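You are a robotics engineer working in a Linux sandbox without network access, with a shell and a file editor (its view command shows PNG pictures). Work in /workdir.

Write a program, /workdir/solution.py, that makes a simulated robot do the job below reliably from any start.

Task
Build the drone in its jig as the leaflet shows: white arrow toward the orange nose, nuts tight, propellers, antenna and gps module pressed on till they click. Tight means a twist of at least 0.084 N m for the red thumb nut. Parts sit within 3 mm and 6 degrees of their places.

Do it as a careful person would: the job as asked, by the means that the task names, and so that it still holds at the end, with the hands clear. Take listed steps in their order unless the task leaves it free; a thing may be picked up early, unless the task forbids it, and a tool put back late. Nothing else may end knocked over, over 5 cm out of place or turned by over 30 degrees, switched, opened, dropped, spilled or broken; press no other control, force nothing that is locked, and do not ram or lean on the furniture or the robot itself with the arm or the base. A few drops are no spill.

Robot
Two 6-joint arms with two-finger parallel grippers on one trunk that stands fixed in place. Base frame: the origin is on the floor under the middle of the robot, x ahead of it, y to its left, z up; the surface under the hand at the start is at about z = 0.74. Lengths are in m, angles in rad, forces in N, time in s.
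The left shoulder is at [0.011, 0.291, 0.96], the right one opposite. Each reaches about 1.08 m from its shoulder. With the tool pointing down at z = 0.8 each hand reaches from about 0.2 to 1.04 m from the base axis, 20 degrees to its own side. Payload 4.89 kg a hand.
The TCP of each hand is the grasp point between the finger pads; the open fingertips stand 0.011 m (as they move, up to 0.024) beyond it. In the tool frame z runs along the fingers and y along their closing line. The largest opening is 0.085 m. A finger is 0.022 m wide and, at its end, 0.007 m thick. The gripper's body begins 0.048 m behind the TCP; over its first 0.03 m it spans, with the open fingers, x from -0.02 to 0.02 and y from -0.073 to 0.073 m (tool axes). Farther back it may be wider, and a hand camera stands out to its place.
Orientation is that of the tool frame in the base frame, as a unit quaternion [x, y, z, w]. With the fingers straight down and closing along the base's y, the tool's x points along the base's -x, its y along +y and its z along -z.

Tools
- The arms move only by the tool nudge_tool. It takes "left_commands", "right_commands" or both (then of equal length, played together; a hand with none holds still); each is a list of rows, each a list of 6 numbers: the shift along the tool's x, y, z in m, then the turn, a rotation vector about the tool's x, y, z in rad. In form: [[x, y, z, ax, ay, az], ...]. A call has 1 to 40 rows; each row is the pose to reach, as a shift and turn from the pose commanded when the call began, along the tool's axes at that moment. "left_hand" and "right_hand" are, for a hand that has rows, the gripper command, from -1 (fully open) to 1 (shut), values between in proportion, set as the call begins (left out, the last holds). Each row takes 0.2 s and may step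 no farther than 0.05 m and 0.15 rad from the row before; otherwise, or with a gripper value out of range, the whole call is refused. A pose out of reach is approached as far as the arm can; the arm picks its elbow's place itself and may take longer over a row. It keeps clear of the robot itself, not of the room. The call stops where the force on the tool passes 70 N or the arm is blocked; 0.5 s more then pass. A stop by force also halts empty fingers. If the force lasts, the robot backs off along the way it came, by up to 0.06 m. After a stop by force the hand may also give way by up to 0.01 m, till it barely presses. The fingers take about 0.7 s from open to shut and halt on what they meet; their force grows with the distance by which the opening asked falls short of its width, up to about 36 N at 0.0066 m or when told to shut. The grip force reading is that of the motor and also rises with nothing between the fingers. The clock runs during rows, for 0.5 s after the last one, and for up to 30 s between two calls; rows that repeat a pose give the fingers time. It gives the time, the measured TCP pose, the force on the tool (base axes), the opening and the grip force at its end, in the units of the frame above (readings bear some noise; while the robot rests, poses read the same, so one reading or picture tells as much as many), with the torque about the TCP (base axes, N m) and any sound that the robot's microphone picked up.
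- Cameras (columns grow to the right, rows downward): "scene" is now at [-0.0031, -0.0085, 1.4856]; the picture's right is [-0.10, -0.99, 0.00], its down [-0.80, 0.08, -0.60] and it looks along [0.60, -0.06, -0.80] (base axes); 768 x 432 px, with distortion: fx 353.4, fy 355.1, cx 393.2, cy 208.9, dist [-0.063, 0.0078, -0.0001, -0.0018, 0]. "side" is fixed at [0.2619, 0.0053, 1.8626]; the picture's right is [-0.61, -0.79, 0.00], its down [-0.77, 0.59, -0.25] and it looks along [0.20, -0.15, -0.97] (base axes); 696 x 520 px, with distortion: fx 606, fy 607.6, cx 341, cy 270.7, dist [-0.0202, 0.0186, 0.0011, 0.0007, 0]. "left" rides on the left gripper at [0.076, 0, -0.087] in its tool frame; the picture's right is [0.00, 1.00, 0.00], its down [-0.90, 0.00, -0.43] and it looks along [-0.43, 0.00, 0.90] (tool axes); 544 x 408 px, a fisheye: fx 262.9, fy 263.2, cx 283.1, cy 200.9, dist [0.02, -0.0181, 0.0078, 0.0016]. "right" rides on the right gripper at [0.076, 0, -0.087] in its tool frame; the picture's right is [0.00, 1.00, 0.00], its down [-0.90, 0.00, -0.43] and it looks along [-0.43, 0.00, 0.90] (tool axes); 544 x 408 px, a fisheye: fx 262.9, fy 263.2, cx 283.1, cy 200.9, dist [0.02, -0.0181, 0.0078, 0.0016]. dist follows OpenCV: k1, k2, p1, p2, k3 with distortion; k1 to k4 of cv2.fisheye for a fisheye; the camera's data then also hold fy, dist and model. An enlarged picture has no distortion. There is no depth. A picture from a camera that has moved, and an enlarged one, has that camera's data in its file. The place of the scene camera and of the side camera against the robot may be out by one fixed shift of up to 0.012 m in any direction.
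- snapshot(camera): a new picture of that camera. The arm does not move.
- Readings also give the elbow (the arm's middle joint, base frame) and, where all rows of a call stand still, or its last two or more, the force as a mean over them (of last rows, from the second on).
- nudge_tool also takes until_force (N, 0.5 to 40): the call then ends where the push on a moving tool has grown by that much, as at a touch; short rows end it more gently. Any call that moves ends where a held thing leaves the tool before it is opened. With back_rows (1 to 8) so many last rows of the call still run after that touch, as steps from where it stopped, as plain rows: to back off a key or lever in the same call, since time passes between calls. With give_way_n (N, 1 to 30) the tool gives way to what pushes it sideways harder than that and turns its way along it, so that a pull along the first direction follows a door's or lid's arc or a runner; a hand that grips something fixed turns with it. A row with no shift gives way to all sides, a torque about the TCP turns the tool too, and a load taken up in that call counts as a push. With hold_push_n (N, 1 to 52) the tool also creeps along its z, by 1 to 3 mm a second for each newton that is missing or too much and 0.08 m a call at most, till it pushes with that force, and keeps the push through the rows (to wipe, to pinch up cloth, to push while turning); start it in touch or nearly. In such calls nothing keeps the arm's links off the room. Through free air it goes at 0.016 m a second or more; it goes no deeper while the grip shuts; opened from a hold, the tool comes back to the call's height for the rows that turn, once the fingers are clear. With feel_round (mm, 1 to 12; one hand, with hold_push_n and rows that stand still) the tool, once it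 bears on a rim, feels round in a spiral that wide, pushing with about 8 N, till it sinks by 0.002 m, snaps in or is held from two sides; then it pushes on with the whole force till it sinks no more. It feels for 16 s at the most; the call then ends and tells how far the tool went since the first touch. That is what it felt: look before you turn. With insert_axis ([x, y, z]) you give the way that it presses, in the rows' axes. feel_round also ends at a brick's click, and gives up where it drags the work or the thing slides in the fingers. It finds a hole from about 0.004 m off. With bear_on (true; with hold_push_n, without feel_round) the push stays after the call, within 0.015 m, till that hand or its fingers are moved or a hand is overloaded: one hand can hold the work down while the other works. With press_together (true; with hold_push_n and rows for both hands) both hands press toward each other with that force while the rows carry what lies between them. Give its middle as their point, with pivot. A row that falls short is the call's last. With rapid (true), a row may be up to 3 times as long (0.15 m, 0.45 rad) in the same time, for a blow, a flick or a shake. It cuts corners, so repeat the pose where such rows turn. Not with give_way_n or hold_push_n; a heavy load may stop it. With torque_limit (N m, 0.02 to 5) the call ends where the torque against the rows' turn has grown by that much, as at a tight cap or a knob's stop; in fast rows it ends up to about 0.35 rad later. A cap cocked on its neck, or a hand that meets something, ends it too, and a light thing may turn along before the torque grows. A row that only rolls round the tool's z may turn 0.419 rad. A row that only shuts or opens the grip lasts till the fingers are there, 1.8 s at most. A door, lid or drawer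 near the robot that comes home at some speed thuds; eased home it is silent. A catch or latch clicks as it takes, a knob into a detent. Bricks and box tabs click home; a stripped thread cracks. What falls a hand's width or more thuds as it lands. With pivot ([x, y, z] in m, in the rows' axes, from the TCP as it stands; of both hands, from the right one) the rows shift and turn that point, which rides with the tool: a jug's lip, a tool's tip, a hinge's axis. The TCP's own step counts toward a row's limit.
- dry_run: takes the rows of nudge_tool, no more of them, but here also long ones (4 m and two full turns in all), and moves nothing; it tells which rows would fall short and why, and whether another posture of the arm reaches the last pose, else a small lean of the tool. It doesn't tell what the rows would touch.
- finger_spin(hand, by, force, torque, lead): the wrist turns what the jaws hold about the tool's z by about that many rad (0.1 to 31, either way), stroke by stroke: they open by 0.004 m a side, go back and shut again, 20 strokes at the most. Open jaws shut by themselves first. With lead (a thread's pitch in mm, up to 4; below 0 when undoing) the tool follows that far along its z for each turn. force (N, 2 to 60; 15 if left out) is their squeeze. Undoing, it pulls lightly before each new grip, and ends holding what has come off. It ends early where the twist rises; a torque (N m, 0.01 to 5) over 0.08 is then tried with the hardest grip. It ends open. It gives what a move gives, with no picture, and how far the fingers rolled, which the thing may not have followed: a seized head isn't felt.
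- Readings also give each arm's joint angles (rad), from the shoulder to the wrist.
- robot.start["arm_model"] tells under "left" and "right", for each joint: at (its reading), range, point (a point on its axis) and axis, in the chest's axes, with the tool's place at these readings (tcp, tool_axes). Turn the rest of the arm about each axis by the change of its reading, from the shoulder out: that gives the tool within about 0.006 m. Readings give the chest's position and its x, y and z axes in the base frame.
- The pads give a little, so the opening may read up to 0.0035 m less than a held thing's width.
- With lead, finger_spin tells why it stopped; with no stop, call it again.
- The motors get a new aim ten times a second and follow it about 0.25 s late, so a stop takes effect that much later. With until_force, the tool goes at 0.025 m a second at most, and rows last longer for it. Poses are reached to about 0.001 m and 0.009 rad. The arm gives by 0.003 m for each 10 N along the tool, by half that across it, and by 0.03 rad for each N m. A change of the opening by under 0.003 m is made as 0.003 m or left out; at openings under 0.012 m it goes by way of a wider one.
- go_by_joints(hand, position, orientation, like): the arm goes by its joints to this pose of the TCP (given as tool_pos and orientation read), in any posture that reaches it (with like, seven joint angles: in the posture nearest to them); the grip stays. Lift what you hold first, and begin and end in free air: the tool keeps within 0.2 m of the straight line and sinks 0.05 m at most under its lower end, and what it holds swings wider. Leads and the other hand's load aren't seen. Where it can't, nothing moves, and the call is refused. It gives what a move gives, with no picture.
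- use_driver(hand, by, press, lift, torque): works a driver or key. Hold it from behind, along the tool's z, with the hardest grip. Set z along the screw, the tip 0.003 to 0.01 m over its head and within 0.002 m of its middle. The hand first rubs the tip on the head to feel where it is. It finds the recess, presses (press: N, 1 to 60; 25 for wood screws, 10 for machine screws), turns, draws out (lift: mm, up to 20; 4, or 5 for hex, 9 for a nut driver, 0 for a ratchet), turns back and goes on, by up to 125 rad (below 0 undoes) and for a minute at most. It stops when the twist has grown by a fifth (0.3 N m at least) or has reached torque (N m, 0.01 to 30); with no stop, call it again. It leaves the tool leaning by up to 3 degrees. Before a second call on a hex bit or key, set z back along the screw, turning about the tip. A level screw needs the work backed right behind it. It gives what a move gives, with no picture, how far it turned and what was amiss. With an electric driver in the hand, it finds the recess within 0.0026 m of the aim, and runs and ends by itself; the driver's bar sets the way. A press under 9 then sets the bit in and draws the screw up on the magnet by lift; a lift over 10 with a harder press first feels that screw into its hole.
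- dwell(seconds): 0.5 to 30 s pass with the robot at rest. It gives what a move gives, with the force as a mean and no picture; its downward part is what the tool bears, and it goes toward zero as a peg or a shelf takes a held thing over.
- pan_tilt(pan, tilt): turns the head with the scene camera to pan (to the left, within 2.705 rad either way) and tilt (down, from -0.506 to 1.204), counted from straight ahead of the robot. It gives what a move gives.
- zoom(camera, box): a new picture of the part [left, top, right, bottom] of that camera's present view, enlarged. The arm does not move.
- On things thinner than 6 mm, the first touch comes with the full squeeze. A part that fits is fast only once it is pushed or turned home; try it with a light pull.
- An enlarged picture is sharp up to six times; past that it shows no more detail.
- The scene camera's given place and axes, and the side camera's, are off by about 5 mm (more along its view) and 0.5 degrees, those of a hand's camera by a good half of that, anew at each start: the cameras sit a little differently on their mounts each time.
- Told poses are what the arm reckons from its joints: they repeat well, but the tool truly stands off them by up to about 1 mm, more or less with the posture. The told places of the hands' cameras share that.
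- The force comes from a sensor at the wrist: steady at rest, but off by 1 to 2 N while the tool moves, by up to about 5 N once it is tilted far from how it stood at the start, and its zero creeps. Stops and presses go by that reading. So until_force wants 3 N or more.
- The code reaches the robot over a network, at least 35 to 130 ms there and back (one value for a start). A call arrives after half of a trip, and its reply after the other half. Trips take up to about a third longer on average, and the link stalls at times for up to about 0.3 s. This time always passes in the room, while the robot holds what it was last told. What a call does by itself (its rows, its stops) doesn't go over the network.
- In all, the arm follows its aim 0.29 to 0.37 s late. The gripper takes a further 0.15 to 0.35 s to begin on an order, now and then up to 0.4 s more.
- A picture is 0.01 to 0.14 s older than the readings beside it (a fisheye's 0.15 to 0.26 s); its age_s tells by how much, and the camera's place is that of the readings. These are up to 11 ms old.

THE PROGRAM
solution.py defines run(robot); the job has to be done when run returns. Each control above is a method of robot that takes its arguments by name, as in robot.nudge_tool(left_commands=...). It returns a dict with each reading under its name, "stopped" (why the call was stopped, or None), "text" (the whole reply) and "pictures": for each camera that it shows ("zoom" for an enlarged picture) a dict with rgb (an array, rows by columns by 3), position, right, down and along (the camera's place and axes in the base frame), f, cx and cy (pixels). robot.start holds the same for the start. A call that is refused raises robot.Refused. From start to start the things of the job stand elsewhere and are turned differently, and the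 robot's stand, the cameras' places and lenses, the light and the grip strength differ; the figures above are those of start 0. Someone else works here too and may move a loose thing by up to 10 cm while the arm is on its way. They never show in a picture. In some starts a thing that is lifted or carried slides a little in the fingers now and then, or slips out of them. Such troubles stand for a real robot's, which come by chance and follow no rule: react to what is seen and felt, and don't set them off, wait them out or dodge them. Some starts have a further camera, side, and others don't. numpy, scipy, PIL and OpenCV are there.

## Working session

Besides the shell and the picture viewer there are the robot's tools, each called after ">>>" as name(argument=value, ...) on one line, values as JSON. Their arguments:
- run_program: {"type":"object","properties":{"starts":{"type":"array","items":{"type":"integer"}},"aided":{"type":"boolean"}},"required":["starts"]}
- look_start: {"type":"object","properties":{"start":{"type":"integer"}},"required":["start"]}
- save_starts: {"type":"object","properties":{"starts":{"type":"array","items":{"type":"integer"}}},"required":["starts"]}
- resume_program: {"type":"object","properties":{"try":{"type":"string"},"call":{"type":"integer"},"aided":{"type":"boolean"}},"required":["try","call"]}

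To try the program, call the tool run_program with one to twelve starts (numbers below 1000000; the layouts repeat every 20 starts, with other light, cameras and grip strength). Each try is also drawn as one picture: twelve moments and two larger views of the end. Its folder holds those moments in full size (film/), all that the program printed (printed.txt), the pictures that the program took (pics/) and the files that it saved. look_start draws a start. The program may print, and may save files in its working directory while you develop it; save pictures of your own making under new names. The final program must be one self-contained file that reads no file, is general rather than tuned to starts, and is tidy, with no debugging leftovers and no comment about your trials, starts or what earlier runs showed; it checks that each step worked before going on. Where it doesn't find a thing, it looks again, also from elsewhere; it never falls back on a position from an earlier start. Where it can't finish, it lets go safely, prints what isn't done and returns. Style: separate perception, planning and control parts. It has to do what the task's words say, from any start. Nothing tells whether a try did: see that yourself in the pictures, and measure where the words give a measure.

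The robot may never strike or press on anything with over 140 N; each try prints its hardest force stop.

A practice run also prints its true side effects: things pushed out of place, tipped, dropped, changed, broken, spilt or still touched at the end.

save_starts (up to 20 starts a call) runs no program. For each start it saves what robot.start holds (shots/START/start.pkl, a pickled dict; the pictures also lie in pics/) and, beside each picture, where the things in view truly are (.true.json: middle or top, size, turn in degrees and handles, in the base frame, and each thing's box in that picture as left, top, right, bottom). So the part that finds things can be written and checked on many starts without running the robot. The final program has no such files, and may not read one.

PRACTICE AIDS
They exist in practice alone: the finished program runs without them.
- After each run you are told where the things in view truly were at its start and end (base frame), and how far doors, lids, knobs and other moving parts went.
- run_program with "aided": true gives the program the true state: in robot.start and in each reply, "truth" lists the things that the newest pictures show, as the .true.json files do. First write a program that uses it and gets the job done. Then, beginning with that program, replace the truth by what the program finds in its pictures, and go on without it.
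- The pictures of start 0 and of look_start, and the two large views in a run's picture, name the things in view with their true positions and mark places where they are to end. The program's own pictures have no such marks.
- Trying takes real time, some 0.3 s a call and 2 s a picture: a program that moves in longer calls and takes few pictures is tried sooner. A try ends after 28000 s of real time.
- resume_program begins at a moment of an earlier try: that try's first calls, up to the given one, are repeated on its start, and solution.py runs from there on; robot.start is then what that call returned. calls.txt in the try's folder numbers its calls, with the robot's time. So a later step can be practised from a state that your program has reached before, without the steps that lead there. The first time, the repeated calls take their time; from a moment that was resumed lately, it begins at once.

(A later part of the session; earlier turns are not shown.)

```bash
cd /workdir; cat src/a_geometry.py src/b_kit.py
```

```text
"""Builds the four-inch drone in its jig, step by step as the leaflet shows.

Lengths are in mm and poses are 4 x 4 matrices; only the Hand and the cameras convert to the
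robot's units.  The parts of the program: geometry, the kit's shapes, perception, planning,
control, and the assembly steps that tie them together.
"""
import itertools
from collections import Counter
from copy import copy
from dataclasses import dataclass, replace
from functools import cached_property, lru_cache

import cv2
import numpy as np
from scipy.optimize import least_squares
from scipy.spatial.distance import cdist
from scipy.spatial.transform import Rotation


# ======================================================================================
# Geometry
# ======================================================================================

def pose(position=(0, 0, 0), turn=(0, 0, 0)):
    """The pose with this position and this rotation vector."""
    matrix = np.eye(4)
    matrix[:3, :3] = cv2.Rodrigues(np.asarray(turn, float))[0]
    matrix[:3, 3] = position
    return matrix


def shift(x=0.0, y=0.0, z=0.0):
    return pose((x, y, z))


def spin(angle):
    return pose(turn=(0, 0, angle))


def pitch(angle):
    return pose(turn=(0, angle, 0))


def twist(vector):
    return pose(vector[:3], vector[3:6])


def untwist(matrix):
    return np.r_[matrix[:3, 3], Rotation.from_matrix(matrix[:3, :3]).as_rotvec()]


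def inverse(matrix):
    result = np.eye(4)
    result[:3, :3] = matrix[:3, :3].T
    result[:3, 3] = -matrix[:3, :3].T @ matrix[:3, 3]
    return result


def apply(matrix, points):
    return np.asarray(points, float) @ matrix[:3, :3].T + matrix[:3, 3]


def heading(matrix):
    """Direction of a pose's x axis, seen from above."""
    return float(np.arctan2(matrix[1, 0], matrix[0, 0]))


def tilt(matrix):
    """Angle by which a part's z axis is off the upward direction."""
    return float(np.arccos(np.clip(matrix[2, 2], -1, 1)))


def lean(matrix):
    """Angle by which a tool's z axis is off the downward direction."""
    return np.pi - tilt(matrix)


def angle_between(a, b):
    return float(np.arccos(np.clip((np.sum(a[:3, :3] * b[:3, :3]) - 1) / 2, -1, 1)))


def turned_like(matrix, other):
    """A pose, turned about its z axis to come closest to the other."""
    (xx, xy), (yx, yy) = (matrix[:3, :3].T @ other[:3, :3])[:2, :2]
    return matrix @ spin(np.arctan2(yx - xy, xx + yy))


def wrap(angle, period=2 * np.pi):
    return (angle + period / 2) % period - period / 2


def apart(a, b):
    """Distance of two poses or points, seen from above."""
    a, b = (np.asarray(v)[:2, 3] if np.ndim(v) == 2 else np.asarray(v)[:2] for v in (a, b))
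    return float(np.hypot(*(a - b)))


def circle(x, y, radius, count=16, phase=0.0):
    angles = phase + np.arange(count) * 2 * np.pi / count
    return np.c_[x + radius * np.cos(angles), y + radius * np.sin(angles)]


def rectangle(x0, x1, y0, y1):
    return np.array([[x0, y0], [x1, y0], [x1, y1], [x0, y1]], float)


def turned(points, angle):
    c, s = np.cos(angle), np.sin(angle)
    return np.asarray(points, float) @ np.array([[c, s], [-s, c]])


def at_height(points, z):
    points = np.atleast_2d(np.asarray(points, float))
    return np.c_[points, np.zeros(len(points)) + z]


def inside(outline, points):
    """Which points of the plane lie inside a polygon."""
    a, b = outline, np.roll(outline, -1, axis=0)
    x, y = points[:, :1], points[:, 1:2]
    spans = (a[:, 1] > y) != (b[:, 1] > y)
    slope = (b[:, 0] - a[:, 0]) / np.where(a[:, 1] == b[:, 1], 1, b[:, 1] - a[:, 1])
    return (spans & (x < a[:, 0] + (y - a[:, 1]) * slope)).sum(axis=1) % 2 == 1


def crosses(outline, starts, ends):
    """Which segments of the plane touch a polygon."""
    a, edge = outline, np.roll(outline, -1, axis=0) - outline
    way, gap = (ends - starts)[:, None], a - starts[:, None]
    det = way[..., 0] * edge[:, 1] - way[..., 1] * edge[:, 0]
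    det = np.where(np.abs(det) < 1e-9, 1e-9, det)
    s = (gap[..., 0] * edge[:, 1] - gap[..., 1] * edge[:, 0]) / det
    t = (gap[..., 0] * way[..., 1] - gap[..., 1] * way[..., 0]) / det
    return ((s >= 0) & (s <= 1) & (t >= 0) & (t <= 1)).any(axis=1) | inside(outline, starts)


# ======================================================================================
# The kit: shapes of the parts and their places as the leaflet shows them
# ======================================================================================

TABLE_Z = 740.0
MAT_Z = 750.0
BOLT, PIN = 31.82, 15.18            # half the spacing of the outer bolts and the inner pins
BOLT_TOP, PIN_TOP = 55.4, 41.5      # over the mat
CORNERS = [(1, 1), (-1, 1), (-1, -1), (1, -1)]
BOLT_TIPS = [(sx * half, sy * half, top) for half, top in ((BOLT, BOLT_TOP), (PIN, PIN_TOP)) for sx, sy in CORNERS]
MOTOR_X = 62.45                     # from an arm's outer hole to its motor
SOCKET_X = 18.9                     # from the tail mount's sleeves to its antenna socket
QUARTERS = [k * np.pi / 2 for k in range(4)]
ALL_ROUND = [k * np.pi / 12 for k in range(24)]
MAX_OPENING = 85.0
LEANS = (0.0, 0.15, -0.15, 0.3, -0.3)       # of the hand, to reach far or to pass something
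STEEP = (0.55, -1.0)                        # the most that the hand can lean close to the mat


@dataclass
class Solid:
    """A convex upright prism; with a bottom and a top for each corner, a warped sheet."""
    outline: np.ndarray
    bottom: float
    top: float
    colour: str

    @cached_property
    def corners(self):
        return np.vstack([at_height(self.outline, self.bottom), at_height(self.outline, self.top)])


def tip_length(opening):
    """How far the fingertips stand beyond the TCP."""
    return float(np.interp(opening, [0, 17, 30, 42, 64, 85], [24.1, 24.2, 23.6, 22.2, 17.9, 10.8]))


def gripper_solids(opening):
    """The fingers and the gripper's body, in tool axes."""
    tip, y = tip_length(opening), opening / 2
    solids = [Solid(rectangle(-22, 22, -opening / 2 - 35, opening / 2 + 35), -95, -48, None)]
    for s in (-1, 1):
        solids += [Solid(rectangle(-11.3, 11.3, y, y + 8) * [1, s], tip - 20, tip, None),
                   Solid(rectangle(-11.3, 11.3, y, y + 13) * [1, s], tip - 38, tip - 20, None),
                   Solid(rectangle(-15, 15, y + 0.5, y + 22) * [1, s], tip - 52, tip - 38, None),
                   Solid(rectangle(-20, 20, min(y + 0.5, 7 + y / 2), y + 40) * [1, s], -50, tip - 48, None)]
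    return solids


def tool_down(position, side):
    """Fingers straight down at position, with the camera standing toward side."""
    return shift(*position) @ spin(side) @ pose(turn=(np.pi, 0, 0))


@dataclass
class Grip:
    """A way to take a part."""
    tool: np.ndarray    # in the part's axes
    width: float
    cost: float
    lift: float         # how much higher the fingers may stay if something is in the way
    mounts: bool = True     # whether the part can be mounted in this grip, or only be put aside


def grips(tips, width, sides, leans=LEANS, cost=0.0, lift=2.0, rise=0.0):
    """Grips with the middle between the fingertips at tips; leaning fingers rise to spare their corners."""
    return [Grip(shift(*tips) @ tool_down((0, 0, rise * abs(np.sin(angle))), side) @ pitch(-angle)
                 @ shift(z=-tip_length(width)), width, cost + 9 * abs(angle), lift + 4 * abs(angle))
            for side in sides for angle in leans]


def pinches(middle, width, sides, cost=0.0):
    """Grips from all round, also by the pads' edges, for a part that has fallen over or into a corner."""
    return [Grip(tool_down(middle, side) @ pitch(-angle) @ shift(x, 0, 4 - tip_length(width)), width,
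                 cost + 3 + abs(x) / 2 + 9 * abs(angle) + 25 * abs(angle - np.clip(angle, *sorted(STEEP))), 3, False)
            for side in sides for angle in np.arange(-12, 13) / 4 for x in (0, -8, 8)]


def end_pinches(middle, length):
    """Grips on the top and the underside of a part that lies on its side."""
    on_its_side = shift(*middle) @ pose(turn=(np.pi / 2, 0, 0))
    return [replace(grip, tool=on_its_side @ grip.tool, cost=60) for grip in pinches((0, 0, 0), length, (0, np.pi))]


class Shape:
    """A part's solids (for colour and cover) and its sharp edges (for measuring)."""

    def __init__(self, name, key, count=1, symmetry=1, rest=0.0, topples=False):
        self.name, self.count, self.symmetry = name, count, symmetry
        self.topples = topples                                      # whether a light knock lays it on its side
        self.rest = rest                                            # usual height over the mat
        self.key_colour, self.key_point, self.key_radius = key      # its most telling patch
        self.solids, self.grips = [], []
        self.leans = [0.0]                                          # usual pitches at rest
        self.points, self.tangents, self.rods = np.zeros((0, 3)), np.zeros((0, 3)), np.zeros((0, 7))

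    def solid(self, outline, bottom, top, colour):
        self.solids.append(Solid(np.asarray(outline, float), bottom, top, colour))

    def edge(self, points, tangents):
        self.points = np.vstack([self.points, points])
        self.tangents = np.vstack([self.tangents, tangents])

    def ring(self, x, y, z, radius):
        around = circle(0, 0, 1, int(np.clip(5 * radius, 12, 36)))
        self.edge(at_height([x, y] + radius * around, z), at_height(turned(around, np.pi / 2), 0))

    def path(self, corners, z, closed=False):
        corners = at_height(corners, z)
        for a, b in zip(corners, np.roll(corners, -1, axis=0) if closed else corners[1:]):
            length = np.linalg.norm(b - a)
            count = max(2, int(length / 2.5))
            share = (np.arange(count)[:, None] + 0.5) / count
            self.edge(a + share * (b - a), np.tile((b - a) / length, (count, 1)))

    def rod(self, start, end, radius):
        """The two sides of a cylinder, wherever it is seen from."""
        way = np.subtract(end, start)
        length = np.linalg.norm(way)
        self.rods = np.vstack([self.rods, [np.r_[point, way / length, s * radius] for s in (-1, 1)
                                           for point in np.linspace(start, end, max(3, int(length / 2)))]])

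    def post(self, x, y, bottom, top, radius):
        self.rod((x, y, bottom), (x, y, top), radius)

    def edges(self, eye):
        """Edge points and their directions as seen from eye (in the part's axes)."""
        middles, axes, radius = self.rods[:, :3], self.rods[:, 3:6], self.rods[:, 6:]
        across = np.cross(axes, eye - middles)
        distance = np.linalg.norm(across, axis=1, keepdims=True) + 1e-9
        sine, across = np.minimum(np.abs(radius) / distance, 1), across / distance
        sides = middles + radius * np.sqrt(1 - sine ** 2) * across + np.abs(radius) * sine * np.cross(across, axes)
        return np.vstack([self.points, sides]), np.vstack([self.tangents, axes])

    @cached_property
    def corners(self):
        return np.vstack([solid.corners for solid in self.solids])

    @cached_property
    def middle(self):
        return (self.corners.min(axis=0) + self.corners.max(axis=0)) / 2

    @cached_property
    def radius(self):
        return np.linalg.norm(self.corners - self.middle, axis=1).max()

    @cached_property
    def stubby(self):
        """Whether its edges lie too close together to show a slight tilt."""
        return np.ptp(np.vstack([self.points, self.rods[:, :3]]), axis=0).max() < 20


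def add_star(shape, bottom, top, colour):
    """The outline that the three plates share: a square with four diagonal tabs."""
    half, tab, reach, bevel = 22.85, 8.0, 53.4, 5.2
    end = np.array([(reach - bevel, -tab), (reach, bevel - tab), (reach, tab - bevel), (reach - bevel, tab)])
    notch = half - tab * np.sqrt(2)
    quarter = np.vstack([[half, notch], turned(end, np.pi / 4), [notch, half]])
    shape.path(np.vstack([turned(quarter, a) for a in QUARTERS]), top, closed=True)
    shape.solid(rectangle(-half, half, -half, half), bottom, top, colour)
    for angle in (np.pi / 4, -np.pi / 4):
        shape.solid(turned(np.vstack([end, -end]), angle), bottom, top, colour)


def make_frame():
    shape = Shape("base plate", ("orange", (33, 0, 13), 10))
    add_star(shape, 10, 13, "grey")
    nose = [(22.85, -11), (33.8, -11), (46.7, 0), (33.8, 11), (22.85, 11)]
    shape.solid(nose, 10, 13, "orange")
    shape.path(nose, 13)
    for sx, sy in CORNERS:
        shape.solid(circle(sx * BOLT, sy * BOLT, 1.9, 8), 13, BOLT_TOP - 1, None)
        shape.solid(circle(sx * PIN, sy * PIN, 1.5, 8), 13, PIN_TOP - 1, None)
        shape.post(sx * BOLT, sy * BOLT, 20, BOLT_TOP - 12, 1.87)
        shape.post(sx * BOLT, sy * BOLT, BOLT_TOP - 9, BOLT_TOP - 2, 1.98)
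        shape.post(sx * PIN, sy * PIN, 19, PIN_TOP - 3, 1.5)
    return shape


def make_arm():
    """Origin: the underside of the outer hole; x runs to the motor."""
    shape = Shape("motor arm", ("purple", (MOTOR_X, 0, 16), 11), count=4, rest=13, topples=True)
    side = np.array([(-34.9, 0), (-27.5, 6.92), (44.5, 6.92), (54.4, 12.9), (68.4, 12.9), (76.35, 5.94)])
    other = side[::-1] * [1, -1]
    clip = rectangle(12.7, 17.7, -3.5, 3.5)
    shape.solid(circle(MOTOR_X, 0, 8.2), -13, 0, "grey")
    shape.solid(np.vstack([side[:3], other[3:5]]), 0, 5, "grey")
    shape.solid(np.vstack([side[2:], other[:4]]), 0, 5, "grey")
    shape.solid(clip, 5, 6.75, "white")
    shape.solid(circle(MOTOR_X, 0, 11.7), 8.3, 19, "purple")
    shape.solid(circle(MOTOR_X, 0, 2.5, 8), 19, 28.5, None)
    for z in (0, 5):
        shape.path(np.vstack([side, other[:-1]]), z, closed=True)
    shape.path(clip, 6.75, closed=True)
    shape.ring(0, 0, 5, 2.57)
    shape.ring(-23.52, 0, 5, 2.1)
    shape.post(MOTOR_X, 0, 9.5, 17.5, 11.7)
    shape.post(MOTOR_X, 0, 21.5, 26.5, 2.48)
    for z, radius in ((8.3, 11.7), (18.66, 11.7), (19.64, 9.44), (20.77, 5.48), (29, 1.59)):
        shape.ring(MOTOR_X, 0, z, radius)
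    shape.leans = [0.0, -0.14, -0.3]
    for x, width, cost in ((31, 13.8, 0), (20, 13.8, 1), (8, 13.8, 2), (61.4, 25.8, 4), (-12, 13.8, 8)):
        for toward, extra in ((np.pi, 0), (0, 8)):
            shape.grips += grips((x, 0, -3), width, [toward], cost=cost + extra, lift=4)
    for z in (15.5, 18):
        shape.grips += pinches((MOTOR_X, 0, z), 23.4, ALL_ROUND[::3])
    shape.grips += pinches((31, 0, 2.5), 13.8, (0, np.pi))
    return shape


def make_plate(name, key, colour):
    shape = Shape(name, key, symmetry=4, rest=9)
    add_star(shape, 0, 2.5, colour)
    for sx, sy in CORNERS:
        shape.ring(sx * BOLT, sy * BOLT, 2.5, 2.55)
    shape.grips = grips((0, 0, -4.5), 45.7, QUARTERS, lift=3)
    for angle in ALL_ROUND[3::6]:
        shape.grips += pinches((*turned((42, 0), angle), 1), 16, (angle, angle + np.pi), cost=4)
    return shape


def make_clamp():
    shape = make_plate("clamp plate", ("silver", (0, 0, 2.5), 22), "silver")
    for sx, sy in CORNERS:
        shape.ring(sx * PIN, sy * PIN, 2.5, 2.03)
    return shape


def make_top():
    shape = make_plate("top plate", ("yellow", (0, 0, 7), 16), "grey")
    for angle in QUARTERS:
        shape.solid(turned(rectangle(12.7, 15.8, -15.8, 15.8), angle), 2.5, 6, "yellow")
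    shape.path(rectangle(-15.8, 15.8, -15.8, 15.8), 7, closed=True)
    shape.path(rectangle(-12.72, 12.72, -12.72, 12.72), 6, closed=True)
    return shape


def add_grommets(shape):
    for sx, sy in CORNERS:
        shape.solid(circle(sx * PIN, sy * PIN, 3.36, 12), 5, 9, "white")
        shape.solid(circle(sx * PIN, sy * PIN, 1.9, 8), 8.9, 9, None)
        for z, radius in itertools.product((0, 9), (1.94, 3.36)):
            shape.ring(sx * PIN, sy * PIN, z, radius)


def make_speed_controller():
    shape = Shape("speed controller", ("blue", (0, 0, 6), 20))
    half = 20.85
    shape.solid(np.vstack([turned([(half, -18), (half, 18)], a) for a in QUARTERS]), 3.5, 5.1, "blue")
    shape.solid(rectangle(-10.5, 10.5, -20.5, 20.5), 5.1, 7.5, "blue")
    shape.solid(rectangle(-28.5, -21.5, -8, 8), 2.5, 7.5, "yellow")
    for angle in QUARTERS:
        shape.path(turned([(half, -17), (half, 17)], angle), 5.1)
    for y in range(-8, 9, 4):
        shape.path(rectangle(16.8, 20, y - 1.4, y + 1.4), 5.15, closed=True)
    add_grommets(shape)
    shape.grips = grips((0, 0, 1.2), 2 * half, (0, np.pi), lift=1) + pinches((0, 0, 5), 2 * half, (0, np.pi))
    return shape


def make_flight_controller():
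    shape = Shape("flight controller", ("green", (0, 0, 5), 18))
    half = 18.85
    arrow = [(-2, -2.55), (7.9, -2.55), (7.9, -7.05), (17.5, 0), (7.9, 7.05), (7.9, 2.55), (-2, 2.55)]
    chip, socket = rectangle(-15.9, -5.9, -5, 5), rectangle(-6, 6, 12.9, 18.8)
    shape.solid(rectangle(-half, half, -half, half), 3.3, 4.9, "green")
    shape.solid(arrow[2:5], 4.9, 5.1, "white")
    shape.solid(rectangle(-2, 7.9, -2.55, 2.55), 4.9, 5.1, "white")
    shape.solid(chip, 4.9, 6.1, "grey")
    shape.solid(socket, 4.9, 8, "white")
    shape.solid(rectangle(-4.2, 4.2, -18.8, -12.2), 4.9, 8, "silver")
    for angle in QUARTERS:
        shape.path(turned([(half, -12), (half, 12)], angle), 4.9)
    for outline, z in ((arrow, 5.2), (chip, 6.1), (socket, 8)):
        shape.path(outline, z, closed=True)
    add_grommets(shape)
    shape.grips = grips((0, 0, 1.2), 2 * half, QUARTERS, lift=1) + pinches((0, 0, 5), 2 * half, QUARTERS)
    return shape


def make_bracket(name, colour, width):
    """Camera pod and tail mount: two sleeves, with the origin between them, carry a block on webs."""
    shape = Shape(name, (colour, (18, 0, 22), 12))
    for s in (-1, 1):
        shape.solid(np.array([(8, 11), (12, 12.5), (4.5, 29.5), (1.2, 27.5)]) * [1, s], 0, 20, colour)
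        shape.solid(circle(0, s * BOLT, 5.16, 12), 0, 24, colour)
        for z, radius in itertools.product((0, 24), (2.45, 5.16)):
            shape.ring(0, s * BOLT, z, radius)
        shape.post(0, s * BOLT, 3, 22, 5.16)
    for side, cost in ((np.pi, 0), (0, 3)):
        for angle in LEANS:
            shape.grips += grips((25 + 10 * abs(angle), 0, 8), width, [side], [angle], cost, lift=4, rise=4)
    for z in (6, 16):
        shape.grips += pinches((26, 0, z), width, (0, np.pi))
    for s in (-1, 1):
        shape.grips += pinches((0, s * (BOLT + 7), 14), 10.3, (np.pi / 2, -np.pi / 2), cost=8)
        shape.grips += end_pinches((0, s * BOLT, 12), 24)
    shape.grips += pinches((0, 0, 12), 2 * BOLT + 10.3, (0, np.pi), cost=8)
    return shape


def make_pod():
    shape = make_bracket("camera pod", "orange", 25.8)
    shape.solid(rectangle(8.5, 28.3, -12.4, 12.4), 1.0, 23.3, "orange")
    shape.solid(rectangle(28.3, 31.3, -6.3, 6.3), 9, 20.5, None)
    for z in (2.6, 21.85):
        for x in (10, 26.8):
            shape.rod((x, -9, z), (x, 9, z), 2)
        for y in (-10.87, 10.87):
            shape.rod((13, y, z), (25, y, z), 2)
    lens, around = shift(33.37, 0, 15.23) @ pitch(np.pi / 2 - 0.31), circle(0, 0, 1, 30)
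    shape.edge(apply(lens, at_height(6.88 * around, 0)), at_height(turned(around, np.pi / 2), 0) @ lens[:3, :3].T)
    return shape


def make_tail():
    shape = make_bracket("tail mount", "teal", 23.8)
    shape.solid(rectangle(8, 27.82, -11.92, 11.92), 0, 21.9, "teal")
    shape.ring(SOCKET_X, 0, 21.9, 3.47)
    for x in (8, 27.82):
        shape.path([(x, -8), (x, 8)], 21.9)
    for y in (-11.92, 11.92):
        shape.path([(11, y), (25, y)], 21.9)
    return shape


def make_nut():
    shape = Shape("thumb nut", ("red", (0, 0, 8), 6.5), count=4, symmetry=0, topples=True)
    shape.solid(circle(0, 0, 4, 8), 0, 2.5, "red")
    shape.solid(circle(0, 0, 6.5), 2.5, 11, "red")
    for z, radius in ((11, 2.29), (10.85, 6.55), (2.4, 6.75), (0, 4), (0, 2.29)):
        shape.ring(0, 0, z, radius)
    shape.post(0, 0, 4, 10, 6.88)
    shape.grips = grips((0, 0, 2.5), 13.2, ALL_ROUND, leans=[0.0]) + pinches((0, 0, 8), 13.2, ALL_ROUND)
    shape.grips += end_pinches((0, 0, 5.5), 11)
    return shape


def make_gps():
    shape = Shape("gps module", ("white", (0, 0, 12), 13), symmetry=4)
    body, patch = rectangle(-12.4, 12.4, -12.4, 12.4), rectangle(-9, 9, -9, 9)
    shape.solid(body, 0, 13.4, "white")
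    shape.solid(patch, 13.9, 14, "tan")
    for outline, z in ((body, 0.5), (body, 13.4), (patch, 14)):
        shape.path(outline, z, closed=True)
    shape.ring(0, 0, 14.45, 1.12)
    shape.grips = grips((0, 0, 6.5), 25, QUARTERS, lift=1.5, rise=4) + pinches((0, 0, 9), 25, QUARTERS)
    return shape


def make_antenna():
    shape = Shape("antenna", ("red", (0, 0, 59), 8), symmetry=0, topples=True)
    shape.solid(circle(0, 0, 2.85, 8), 0, 13.5, "brass")
    shape.solid(circle(0, 0, 2.48, 8), 13.5, 45.8, "grey")
    shape.solid(circle(0, 0, 6), 45.8, 68, "red")
    shape.solid(circle(0, 0, 7.9), 48, 66, "red")
    for bottom, top, radius in ((3, 12, 2.85), (16, 44, 2.48), (49, 65, 7.9)):
        shape.post(0, 0, bottom, top, radius)
    for z, radius in ((-0.3, 1.5), (13.55, 2.85), (45.8, 6), (48, 7.9), (66, 7.9), (68, 6)):
        shape.ring(0, 0, z, radius)
    shape.grips = grips((0, 0, 49), 15.8, ALL_ROUND, LEANS + STEEP, rise=4) + pinches((0, 0, 57), 15.8, ALL_ROUND)
    return shape


def make_propeller(colour, handedness):
    shape = Shape(f"{colour} propeller", (colour, (0, 0, 9), 28), count=2, symmetry=3)
    along = (8.5, 13, 19, 26, 34, 42, 47, 50)
    rims = [(np.c_[along, handedness * np.array(across)], np.array(z)) for across, z in (
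        ((3.55, 4.66, 5.75, 6.0, 5.3, 3.85, 2.33, 0.55), (6.1, 7.05, 7.55, 7.3, 6.75, 6.13, 5.7, 5.25)),
        ((-2.9, -4.36, -5.85, -6.1, -5.6, -4.75, -3.76, -2.57), (2.6, 1.9, 1.4, 1.75, 2.5, 3.33, 3.9, 4.35)))]
    blade, heights = (np.concatenate([upper, lower[::-1]]) for upper, lower in zip(*rims))
    shape.grips = grips((0, 0, 8.5), 14.9, ALL_ROUND, LEANS[:3], lift=1, rise=8) + pinches((0, 0, 13), 14.9, ALL_ROUND)
    for angle in ALL_ROUND[::8]:
        shape.solid(turned(blade * (1, 0.6), angle), 3.8, 5.2, colour)
        shape.solid(turned(blade, angle), heights, heights, colour)
        for rim, z in rims:
            shape.path(turned(rim, angle), z)
        shape.grips += pinches((*turned((27, 0), angle), 4.5), 12.2, (angle, angle + np.pi), cost=8)
    shape.solid(circle(0, 0, 7.46), 0, 15.2, colour)
    shape.solid(circle(0, 0, 3.44, 12), 16.4, 16.5, None)
    shape.post(0, 0, 8, 14.5, 7.46)
    for z, radius in ((16.5, 3.44), (15.2, 7.46), (10.8, 7.46), (0, 7.46)):
        shape.ring(0, 0, z, radius)
    return shape


FRAME, ARM, CLAMP, TOP = make_frame(), make_arm(), make_clamp(), make_top()
SPEED, FLIGHT, POD, TAIL = make_speed_controller(), make_flight_controller(), make_pod(), make_tail()
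NUT, GPS, ANTENNA = make_nut(), make_gps(), make_antenna()
PINK, YELLOW = make_propeller("pink", 1), make_propeller("yellow", -1)
PARTS = [ARM, TOP, CLAMP, SPEED, FLIGHT, POD, TAIL, ANTENNA, NUT, GPS, PINK, YELLOW]


@dataclass(eq=False)
class Place:
    """Where a part goes: its seat in the axes of the part that carries it."""
    shape: Shape
    carrier: "Place"
    seat: np.ndarray
    depth: float                # how far above its seat the part meets its bolt, shaft or socket
    fastening: str = "rest"     # rest, screw or click
    proud: float = 2.0          # how far above its seat the part may stop before it is fastened
    item: "Item" = None


def leaflet(base):
    """The leaflet's steps after the first; the places of one step may be filled in any order."""
    def on_bolts(shape, z, x=0.0, y=0.0, angle=0.0, top=BOLT_TOP):
        return Place(shape, base, shift(x, y, z) @ spin(angle), top - z)

    arms = [on_bolts(ARM, 13, sx * BOLT, sy * BOLT, np.arctan2(sy, sx)) for sx, sy in CORNERS]
    tail, top = on_bolts(TAIL, 20.5, -BOLT, angle=np.pi), on_bolts(TOP, 44.5)
    return [arms,
            [on_bolts(CLAMP, 18)],
            [on_bolts(SPEED, 20.5, top=PIN_TOP)],
            [on_bolts(FLIGHT, 29.5, top=PIN_TOP)],
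            [on_bolts(POD, 20.5, BOLT), tail],
            [top],
            [replace(on_bolts(NUT, 47, sx * BOLT, sy * BOLT), fastening="screw", proud=6.4) for sx, sy in CORNERS],
            [Place(GPS, top, shift(z=2.5), 4.5, "click", 2.3)],
            [Place(ANTENNA, tail, shift(SOCKET_X, 0, 7.5), 14.4, "click", 4.8)],
            [Place(shape, arm, shift(MOTOR_X, 0, 20.8), 8.2, "click", 4.1)
             for shape, arm in zip([PINK, YELLOW, PINK, YELLOW], arms)]]
```

```bash
cd /workdir; sed -n 1,340p src/c_perception.py
```

```text
# ======================================================================================
# Perception
# ======================================================================================

LEAST_LIKENESS, GOOD_LIKENESS = 0.25, 0.6
SWAY = (0.25, 0.001)    # how far a camera's place and direction may be off from one picture to the next
MAT_TINT = np.array([0.69, 0.86, 1.0], np.float32)
HUES = {        # middle and half width of the hue in degrees, least and greatest saturation
    "red": (0, 13, 0.30, 2), "orange": (24, 11, 0.50, 2), "tan": (29, 14, 0.22, 0.62),
    "yellow": (55, 14, 0.45, 2), "green": (132, 30, 0.16, 2), "teal": (177, 14, 0.30, 2),
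    "azure": (226, 18, 0.47, 2), "slate": (234, 15, 0.15, 2), "purple": (274, 26, 0.18, 2),
    "pink": (331, 15, 0.25, 2), "brass": (42, 14, 0.50, 2), "sky": (208, 18, 0.24, 2),
    "mat": (205, 16, 0.15, 0.47), "wood": (36, 14, 0.14, 0.62),
}


def ramp(value, middle, width):
    return np.clip((value - middle) / width + 0.5, 0, 1)


class View:
    """One picture with its camera, and the gripper that stands in front of it."""

    def __init__(self, picture, mount, tool, opening, bias=(0, 0, 0)):
        self.rgb = np.asarray(picture["rgb"])
        self.size = np.array(self.rgb.shape[1::-1])
        self.focal = np.array([picture["f"], picture.get("fy", picture["f"])])
        self.centre = np.array([picture["cx"], picture["cy"]])
        self.fisheye = picture["dist"] if picture.get("model") == "fisheye" else None
        self.told = shift(*1000 * np.asarray(picture["position"]) + bias)
        axes = np.array([picture["right"], picture["down"], picture["along"]]).T
        self.told[:3, :3] = Rotation.from_matrix(axes).as_matrix()
        self.mount = mount
        self.tool, self.gripper = tool, gripper_solids(opening)
        self.cache = {}

    @property
    def pose(self):
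        return self.told @ self.mount

    @property
    def eye(self):
        return self.pose[:3, 3]

    def lens(self, local):
        """Pixels of points in the camera's axes."""
        if self.fisheye is None:
            return local[:, :2] / np.maximum(local[:, 2:], 1) * self.focal + self.centre
        off_axis = np.maximum(np.hypot(local[:, 0], local[:, 1]), 1e-9)
        angle = np.arctan2(off_axis, local[:, 2])
        angle = angle * np.polyval(np.r_[self.fisheye[::-1], 1], np.minimum(angle, 1.3) ** 2)
        return local[:, :2] * (angle / off_axis)[:, None] * self.focal + self.centre

    def project(self, points):
        return self.lens(apply(inverse(self.pose), np.atleast_2d(points)))

    def ray(self, pixel):
        return self.pose[:3, :3] @ np.r_[(pixel - self.centre) / self.focal, 1]

    def on_level(self, pixel, z):
        ray = self.ray(pixel)
        return self.eye + ray * (z - self.eye[2]) / ray[2]

    def depth(self, point):
        return apply(inverse(self.pose), point)[2]

    def covers(self, pixels, margin=2):
        return ((pixels >= margin) & (pixels <= self.size - 1 - margin)).all(axis=1)

    def cached(self, key, make):
        if key not in self.cache:
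            self.cache[key] = make()
        return self.cache[key]

    def lab(self):
        return self.cached("lab", lambda: cv2.GaussianBlur(
            cv2.cvtColor(self.rgb.astype(np.float32) / 255, cv2.COLOR_RGB2Lab), (0, 0), 0.9))

    def gain(self):
        """Channel gains that give the mat its true tint and a brightness of one."""
        sample = self.rgb[::6, ::6].astype(np.float32) / 255
        hue, saturation, value = cv2.split(cv2.cvtColor(sample, cv2.COLOR_RGB2HSV))
        mat = (hue > 190) & (hue < 222) & (saturation > 0.18) & (saturation < 0.5) & (value > 0.3)
        if mat.mean() < 0.04:
            return np.full(3, 1.3, np.float32)
        return MAT_TINT / np.median(sample[mat], axis=0)

    def hsv(self, step):
        small = cv2.resize(self.rgb[:self.size[1] // step * step, :self.size[0] // step * step],
                           tuple(self.size // step), interpolation=cv2.INTER_AREA)
        balanced = small.astype(np.float32) / 255 * self.cached("gain", self.gain)
        return cv2.split(cv2.cvtColor(balanced, cv2.COLOR_RGB2HSV))

    def blind(self, step):
        """Where the gripper hides the scene, in the picture reduced by step."""
        mask = np.zeros(tuple(self.size // step)[::-1], np.uint8)
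        for solid in self.gripper:
            fill_hull(mask, (self.project(apply(self.tool, solid.corners)) + 0.5) / step - 0.5, 1)
        return mask > 0

    def colour(self, name, step=1):
        """How much each pixel of the picture, reduced by step, has this colour (0 to 1)."""
        hue, saturation, value = self.cached(("hsv", step), lambda: self.hsv(step))

        def band(tone):
            middle, width, least, most = HUES[tone]
            return ((1 - ramp(np.abs(wrap(hue - middle, 360)), width, 6)) * ramp(value, 0.16, 0.1)
                    * ramp(saturation, least, 0.12) * (1 - ramp(saturation, most, 0.12)))

        def make():
            plain = 1 - ramp(saturation, 0.17, 0.10)
            if name == "grey":
                share = np.maximum(plain * (1 - ramp(value, 0.95, 0.2)), 1 - ramp(value, 0.30, 0.15))
            elif name == "silver":
                share = plain * ramp(value, 0.52, 0.2)
            elif name == "white":
                share = (1 - ramp(saturation, 0.22, 0.14)) * ramp(value, 0.72, 0.3)
            elif name == "blue":    # anything that is deeper, redder or brighter than the blue mat
                share = np.max([band("azure"), band("slate"), band("sky") * ramp(value, 1.18, 0.12)], axis=0)
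            else:
                share = band(name)
            return (share * ~self.cached(("blind", step), lambda: self.blind(step))).astype(np.float32)
        return self.cached((name, step), make)


def fill_hull(image, pixels, value):
    hull = cv2.convexHull(np.round(np.clip(pixels, -4000, 4000) * 8).astype(np.int32))
    cv2.fillConvexPoly(image, hull, value, cv2.LINE_8, 3)


def hidden(points, eye, place, solids):
    """Which points these solids, standing at place, hide from eye."""
    back = inverse(place)
    points, eye = apply(back, points), apply(back, eye)
    way = eye - points
    rise = np.where(np.abs(way[:, 2]) < 1e-6, 1e-6, way[:, 2])
    covered = np.zeros(len(points), bool)
    for solid in (solid for solid in solids if np.max(solid.top - solid.bottom) > 0.3):
        middle = solid.outline.mean(axis=0)
        spokes = solid.outline - middle
        lengths = np.linalg.norm(spokes, axis=1, keepdims=True)
        a, b = (solid.bottom + 0.1 - points[:, 2]) / rise, (solid.top - 0.1 - points[:, 2]) / rise
        enter, leave = np.maximum(np.minimum(a, b), 0.002), np.minimum(np.maximum(a, b), 1)
        starts, ends = (points[:, :2] + way[:, :2] * t[:, None] for t in (enter, leave))
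        near = np.linalg.norm((starts + ends) / 2 - middle, axis=1) < (
            lengths.max() + np.linalg.norm(ends - starts, axis=1) / 2)
        test = np.flatnonzero((leave > enter) & near & ~covered)
        if len(test):
            covered[test] = crosses(middle + spokes * (1 - 0.25 / lengths), starts[test], ends[test])
    return covered


# Rough poses: slide a drawing of the part over the picture's colours.

def slide(view, shape, place, slack):
    """The best likeness of the part within slack of place, at the same height, and that pose."""
    middle = apply(place, shape.key_point)
    depth = view.depth(middle)
    step = max(1, int(round(view.focal[0] / depth / (1.2 if shape.key_radius > 9 else 2.0))))
    scale = view.focal[0] / depth / step
    to_camera = inverse(view.pose) @ place
    outlines = [(view.lens(apply(to_camera, solid.corners)) + 0.5) / step - 0.5 for solid in shape.solids]
    rim, margin = max(2, int(3 * scale)), int(np.ceil(slack * scale))
    corner = np.floor(np.vstack(outlines).min(axis=0)).astype(int) - rim
    size = np.ceil(np.vstack(outlines).max(axis=0)).astype(int) + rim + 1 - corner
    if depth < 40 or size.max() > 600:
        return 0.0, place
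    colours = list(dict.fromkeys(solid.colour for solid in shape.solids))
    drawing = np.zeros(size[::-1], np.uint8)
    layers = list(zip(shape.solids, outlines))
    for solid, outline in layers if inverse(to_camera)[2, 3] > 0 else layers[::-1]:
        fill_hull(drawing, outline - corner, 1 + colours.index(solid.colour))
    unknown = drawing == 1 + (colours + [None]).index(None)
    window = np.array([[1, 0, corner[0] - margin], [0, 1, corner[1] - margin]], float)
    likeness, total = 0.0, 1e-9
    for index, colour in enumerate(colours):
        own = drawing == index + 1
        if colour is None or not own.any():
            continue
        around = (cv2.dilate(own.astype(np.uint8), np.ones((2 * rim + 1,) * 2)) > 0) & ~own & ~unknown
        weight = np.sqrt(own.sum()) * (1.5 if colour == shape.key_colour else 1)
        template = own / own.sum() - 0.8 * around / max(around.sum(), 1)
        patch = cv2.warpAffine(view.colour(colour, step), window, tuple(size + 2 * margin),
                               flags=cv2.INTER_NEAREST | cv2.WARP_INVERSE_MAP)
        likeness = likeness + weight * cv2.matchTemplate(patch, template.astype(np.float32), cv2.TM_CCORR)
        total += weight
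    if np.ndim(likeness) == 0:
        return 0.0, place
    _, best, _, where = cv2.minMaxLoc(likeness)
    pixel = view.project(middle)[0] + (np.array(where) - margin) * step
    return best / total, shift(*(view.on_level(pixel, middle[2]) - middle)) @ place


def turned_about(place, point, turn):
    """The pose turned by a rotation vector (base axes) about a point of the part."""
    pivot = apply(place, point)
    return shift(*pivot) @ pose(turn=turn) @ shift(*-pivot) @ place


def meeting_point(views, points):
    """Where the lines of sight through these points, one for each view, come closest, and by how far they miss it."""
    rays = [point - view.eye for point, view in zip(points, views)]
    across = [np.eye(3) * 1.001 - np.outer(ray, ray) / (ray @ ray) for ray in rays]
    meeting = np.linalg.solve(sum(across), sum(a @ point for a, point in zip(across, points)))
    return meeting, max(np.linalg.norm(a @ (meeting - point)) for a, point in zip(across, points))


def match(views, shape, place, slack):
    """The likeness of a part within slack of place, and its pose; with two views, at the height where both see it."""
    likenesses, places = zip(*(slide(view, shape, place, slack) for view in views))
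    point, miss = meeting_point(views, [apply(other, shape.key_point) for other in places])
    return np.mean(likenesses) - 0.03 * miss, shift(*point - apply(place, shape.key_point)) @ place


def polish(views, shape, likeness, place, free=False):
    """Climb to the best likeness by turning the part; if free, also by tipping it."""
    for angle in (0.1, 0.05, 0.025):
        turns = [place[:3, 2] * angle] if shape.symmetry else []
        turns += [place[:3, axis] * angle * 2 for axis in (0, 1) if free]
        for turn, sign in itertools.product(turns, (1, -1)):
            for _ in range(3):
                tried = match(views, shape, turned_about(place, shape.key_point, sign * turn), 3)
                if tried[0] <= likeness + 0.002:
                    break
                likeness, place = tried
    return likeness, place


def key_patches(view, shape):
    """Middles of the patches that have the part's telling colour and size, the clearest first."""
    z = MAT_Z + shape.rest + shape.key_point[2]
    scale = view.focal[0] / view.depth(view.on_level(view.size / 2, z))
    step = max(1, int(shape.key_radius * scale / 5))
    share, radius = view.colour(shape.key_colour, step), shape.key_radius * scale / step
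    peak = cv2.GaussianBlur(share, (0, 0), 0.7 * radius) - cv2.GaussianBlur(share, (0, 0), 1.8 * radius)
    tops = (peak == cv2.dilate(peak, np.ones((int(radius) * 2 + 1,) * 2))) & (peak > 0.05)
    rows, columns = np.nonzero(tops)
    return [view.on_level((np.array([c, r]) + 0.5) * step - 0.5, z)
            for r, c in sorted(zip(rows, columns), key=lambda rc: -peak[rc])]


@lru_cache(maxsize=None)
def attitudes(shape, most):
    """The ways in which a part may lie, upright or tilted by up to most, with its telling patch at the origin."""
    own = ALL_ROUND[:24 // shape.symmetry] if shape.symmetry else [0.0]
    if most:
        tilted = [pitch(angle) @ spin(turn) for angle in np.arange(1, 9) * np.pi / 8 if angle <= most
                  for turn in own[::1 if len(own) < 12 else 2]]
        turns = [spin(side) @ turn for turn in tilted if np.ptp(apply(turn, shape.corners)[:, 2]) < 90
                 for side in (ALL_ROUND if tilt(turn) < 3 else ALL_ROUND[:2])]
    else:
        turns = [spin(angle) @ pitch(shape.leans[len(shape.leans) // 2]) for angle in own]
    return [turn @ shift(*-np.array(shape.key_point)) for turn in turns]


def lowest(shape, place):
    return apply(place, shape.corners)[:, 2].min()


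def recognise(views, shape, places, most, keep):
    """The likeliest poses near these places, as pairs of likeness and pose; most bounds the tilt."""
    best = []
    for likeness, place in sorted((match(views, shape, place, 0.7 * shape.key_radius) for place in places),
                                  key=lambda tried: -tried[0]):
        if len(best) < keep and all(differ(shape, place, other) > 0.45 for _, other in best):
            best.append((likeness, place))
    best = [polish(views, shape, *tried, free=most > 0) for tried in best]
    eyes = [apply(inverse(place), views[-1].eye) for _, place in best]
    return [tried for tried, eye in zip(best, eyes) if not most or np.arccos(eye[2] / np.linalg.norm(eye)) < most + 0.4]


def differ(shape, place, other):
    """The angle between two poses of a part, as far as its symmetry lets it show."""
    if not shape.symmetry:
        return angle_between(turned_like(place, other), other)
    return min(angle_between(place @ spin(2 * np.pi * k / shape.symmetry), other) for k in range(shape.symmetry))


# Exact poses: draw the part's edges onto the edges in the pictures.

@dataclass
class Fit:
    pose: np.ndarray
    support: float      # share of the visible edge points that lie on an edge of the picture
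    points: int = 0     # how many are visible
    mount: np.ndarray = None


def edge_offsets(view, pixels, normals, scales, reach):
    """For each point, the offsets (mm) and strengths of the clearest edges across it."""
    span = int(2.5 * reach * np.median(scales)) + 3
    offsets = np.arange(-span, span + 0.1, 0.5)
    along = turned(normals, np.pi / 2)[:, None]
    line = (pixels[:, None] + offsets[:, None] * normals[:, None]).astype(np.float32)
    profile = sum(cv2.remap(view.lab(), (line + side * along).astype(np.float32), None, cv2.INTER_LINEAR,
                            borderMode=cv2.BORDER_REPLICATE) for side in (-1.5, 0, 1.5)) / 3
    slope = np.linalg.norm(profile[:, 2:] - profile[:, :-2], axis=2)
    before, here, after = slope[:, :-2], slope[:, 1:-1], slope[:, 2:]
    strength = np.where((here >= before) & (here > after) & (here > 0.8), here, 0)
    exact = offsets[2:-2] + 0.25 * (before - after) / np.minimum(before - 2 * here + after, -1e-6)
    best = np.argsort(-strength, axis=1)[:, :5]
    return (np.take_along_axis(exact, best, 1) / scales[:, None],
            np.minimum(np.take_along_axis(strength, best, 1), 8) ** 2)


def edge_terms(view, shape, place, shown, reach):
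    """Edges found near the part's, and how a change of its pose or the camera's mount moves these."""
    to_camera = inverse(view.pose) @ place
    points, tangents = (a[shown] for a in shape.edges(inverse(to_camera)[:3, 3]))
    local = apply(to_camera, points)
    pixels = view.lens(local)
    along = view.lens(apply(to_camera, points + 0.1 * tangents)) - pixels
    normals = turned(along / np.maximum(np.linalg.norm(along, axis=1, keepdims=True), 1e-9), np.pi / 2)
    offsets, strengths = edge_offsets(view, pixels, normals, view.focal[0] / local[:, 2], reach)
    pull = np.c_[normals, -(normals * local[:, :2]).sum(axis=1) / local[:, 2]]
    own = pull @ to_camera[:3, :3]
    return offsets, strengths, np.c_[own, np.cross(points - shape.middle, own), -pull, -np.cross(local, pull)]


def visible_edges(view, shape, place, others):
    points, tangents = shape.edges(apply(inverse(place), view.eye))
    points = apply(place, points)
    sight = points - view.eye
    end_on = np.abs((tangents @ place[:3, :3].T * sight).sum(axis=1)) > 0.97 * np.linalg.norm(sight, axis=1)
    shown = view.covers(view.project(points)) & ~end_on
    for where, solids in [(place, shape.solids), (view.tool, view.gripper), *others]:
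        shown[shown] = ~hidden(points[shown], view.eye, where, solids)
    return shown


def edge_pixels(view, shape, place, others=()):
    points = shape.edges(apply(inverse(place), view.eye))[0]
    return view.project(apply(place, points[visible_edges(view, shape, place, others)]))


def fit_edges(views, shape, guess, spread, reach=1.2, others=(), mount_spread=(0, 0)):
    """The pose near guess, as the last view has it, at which the part's edges lie on those of the pictures.
```

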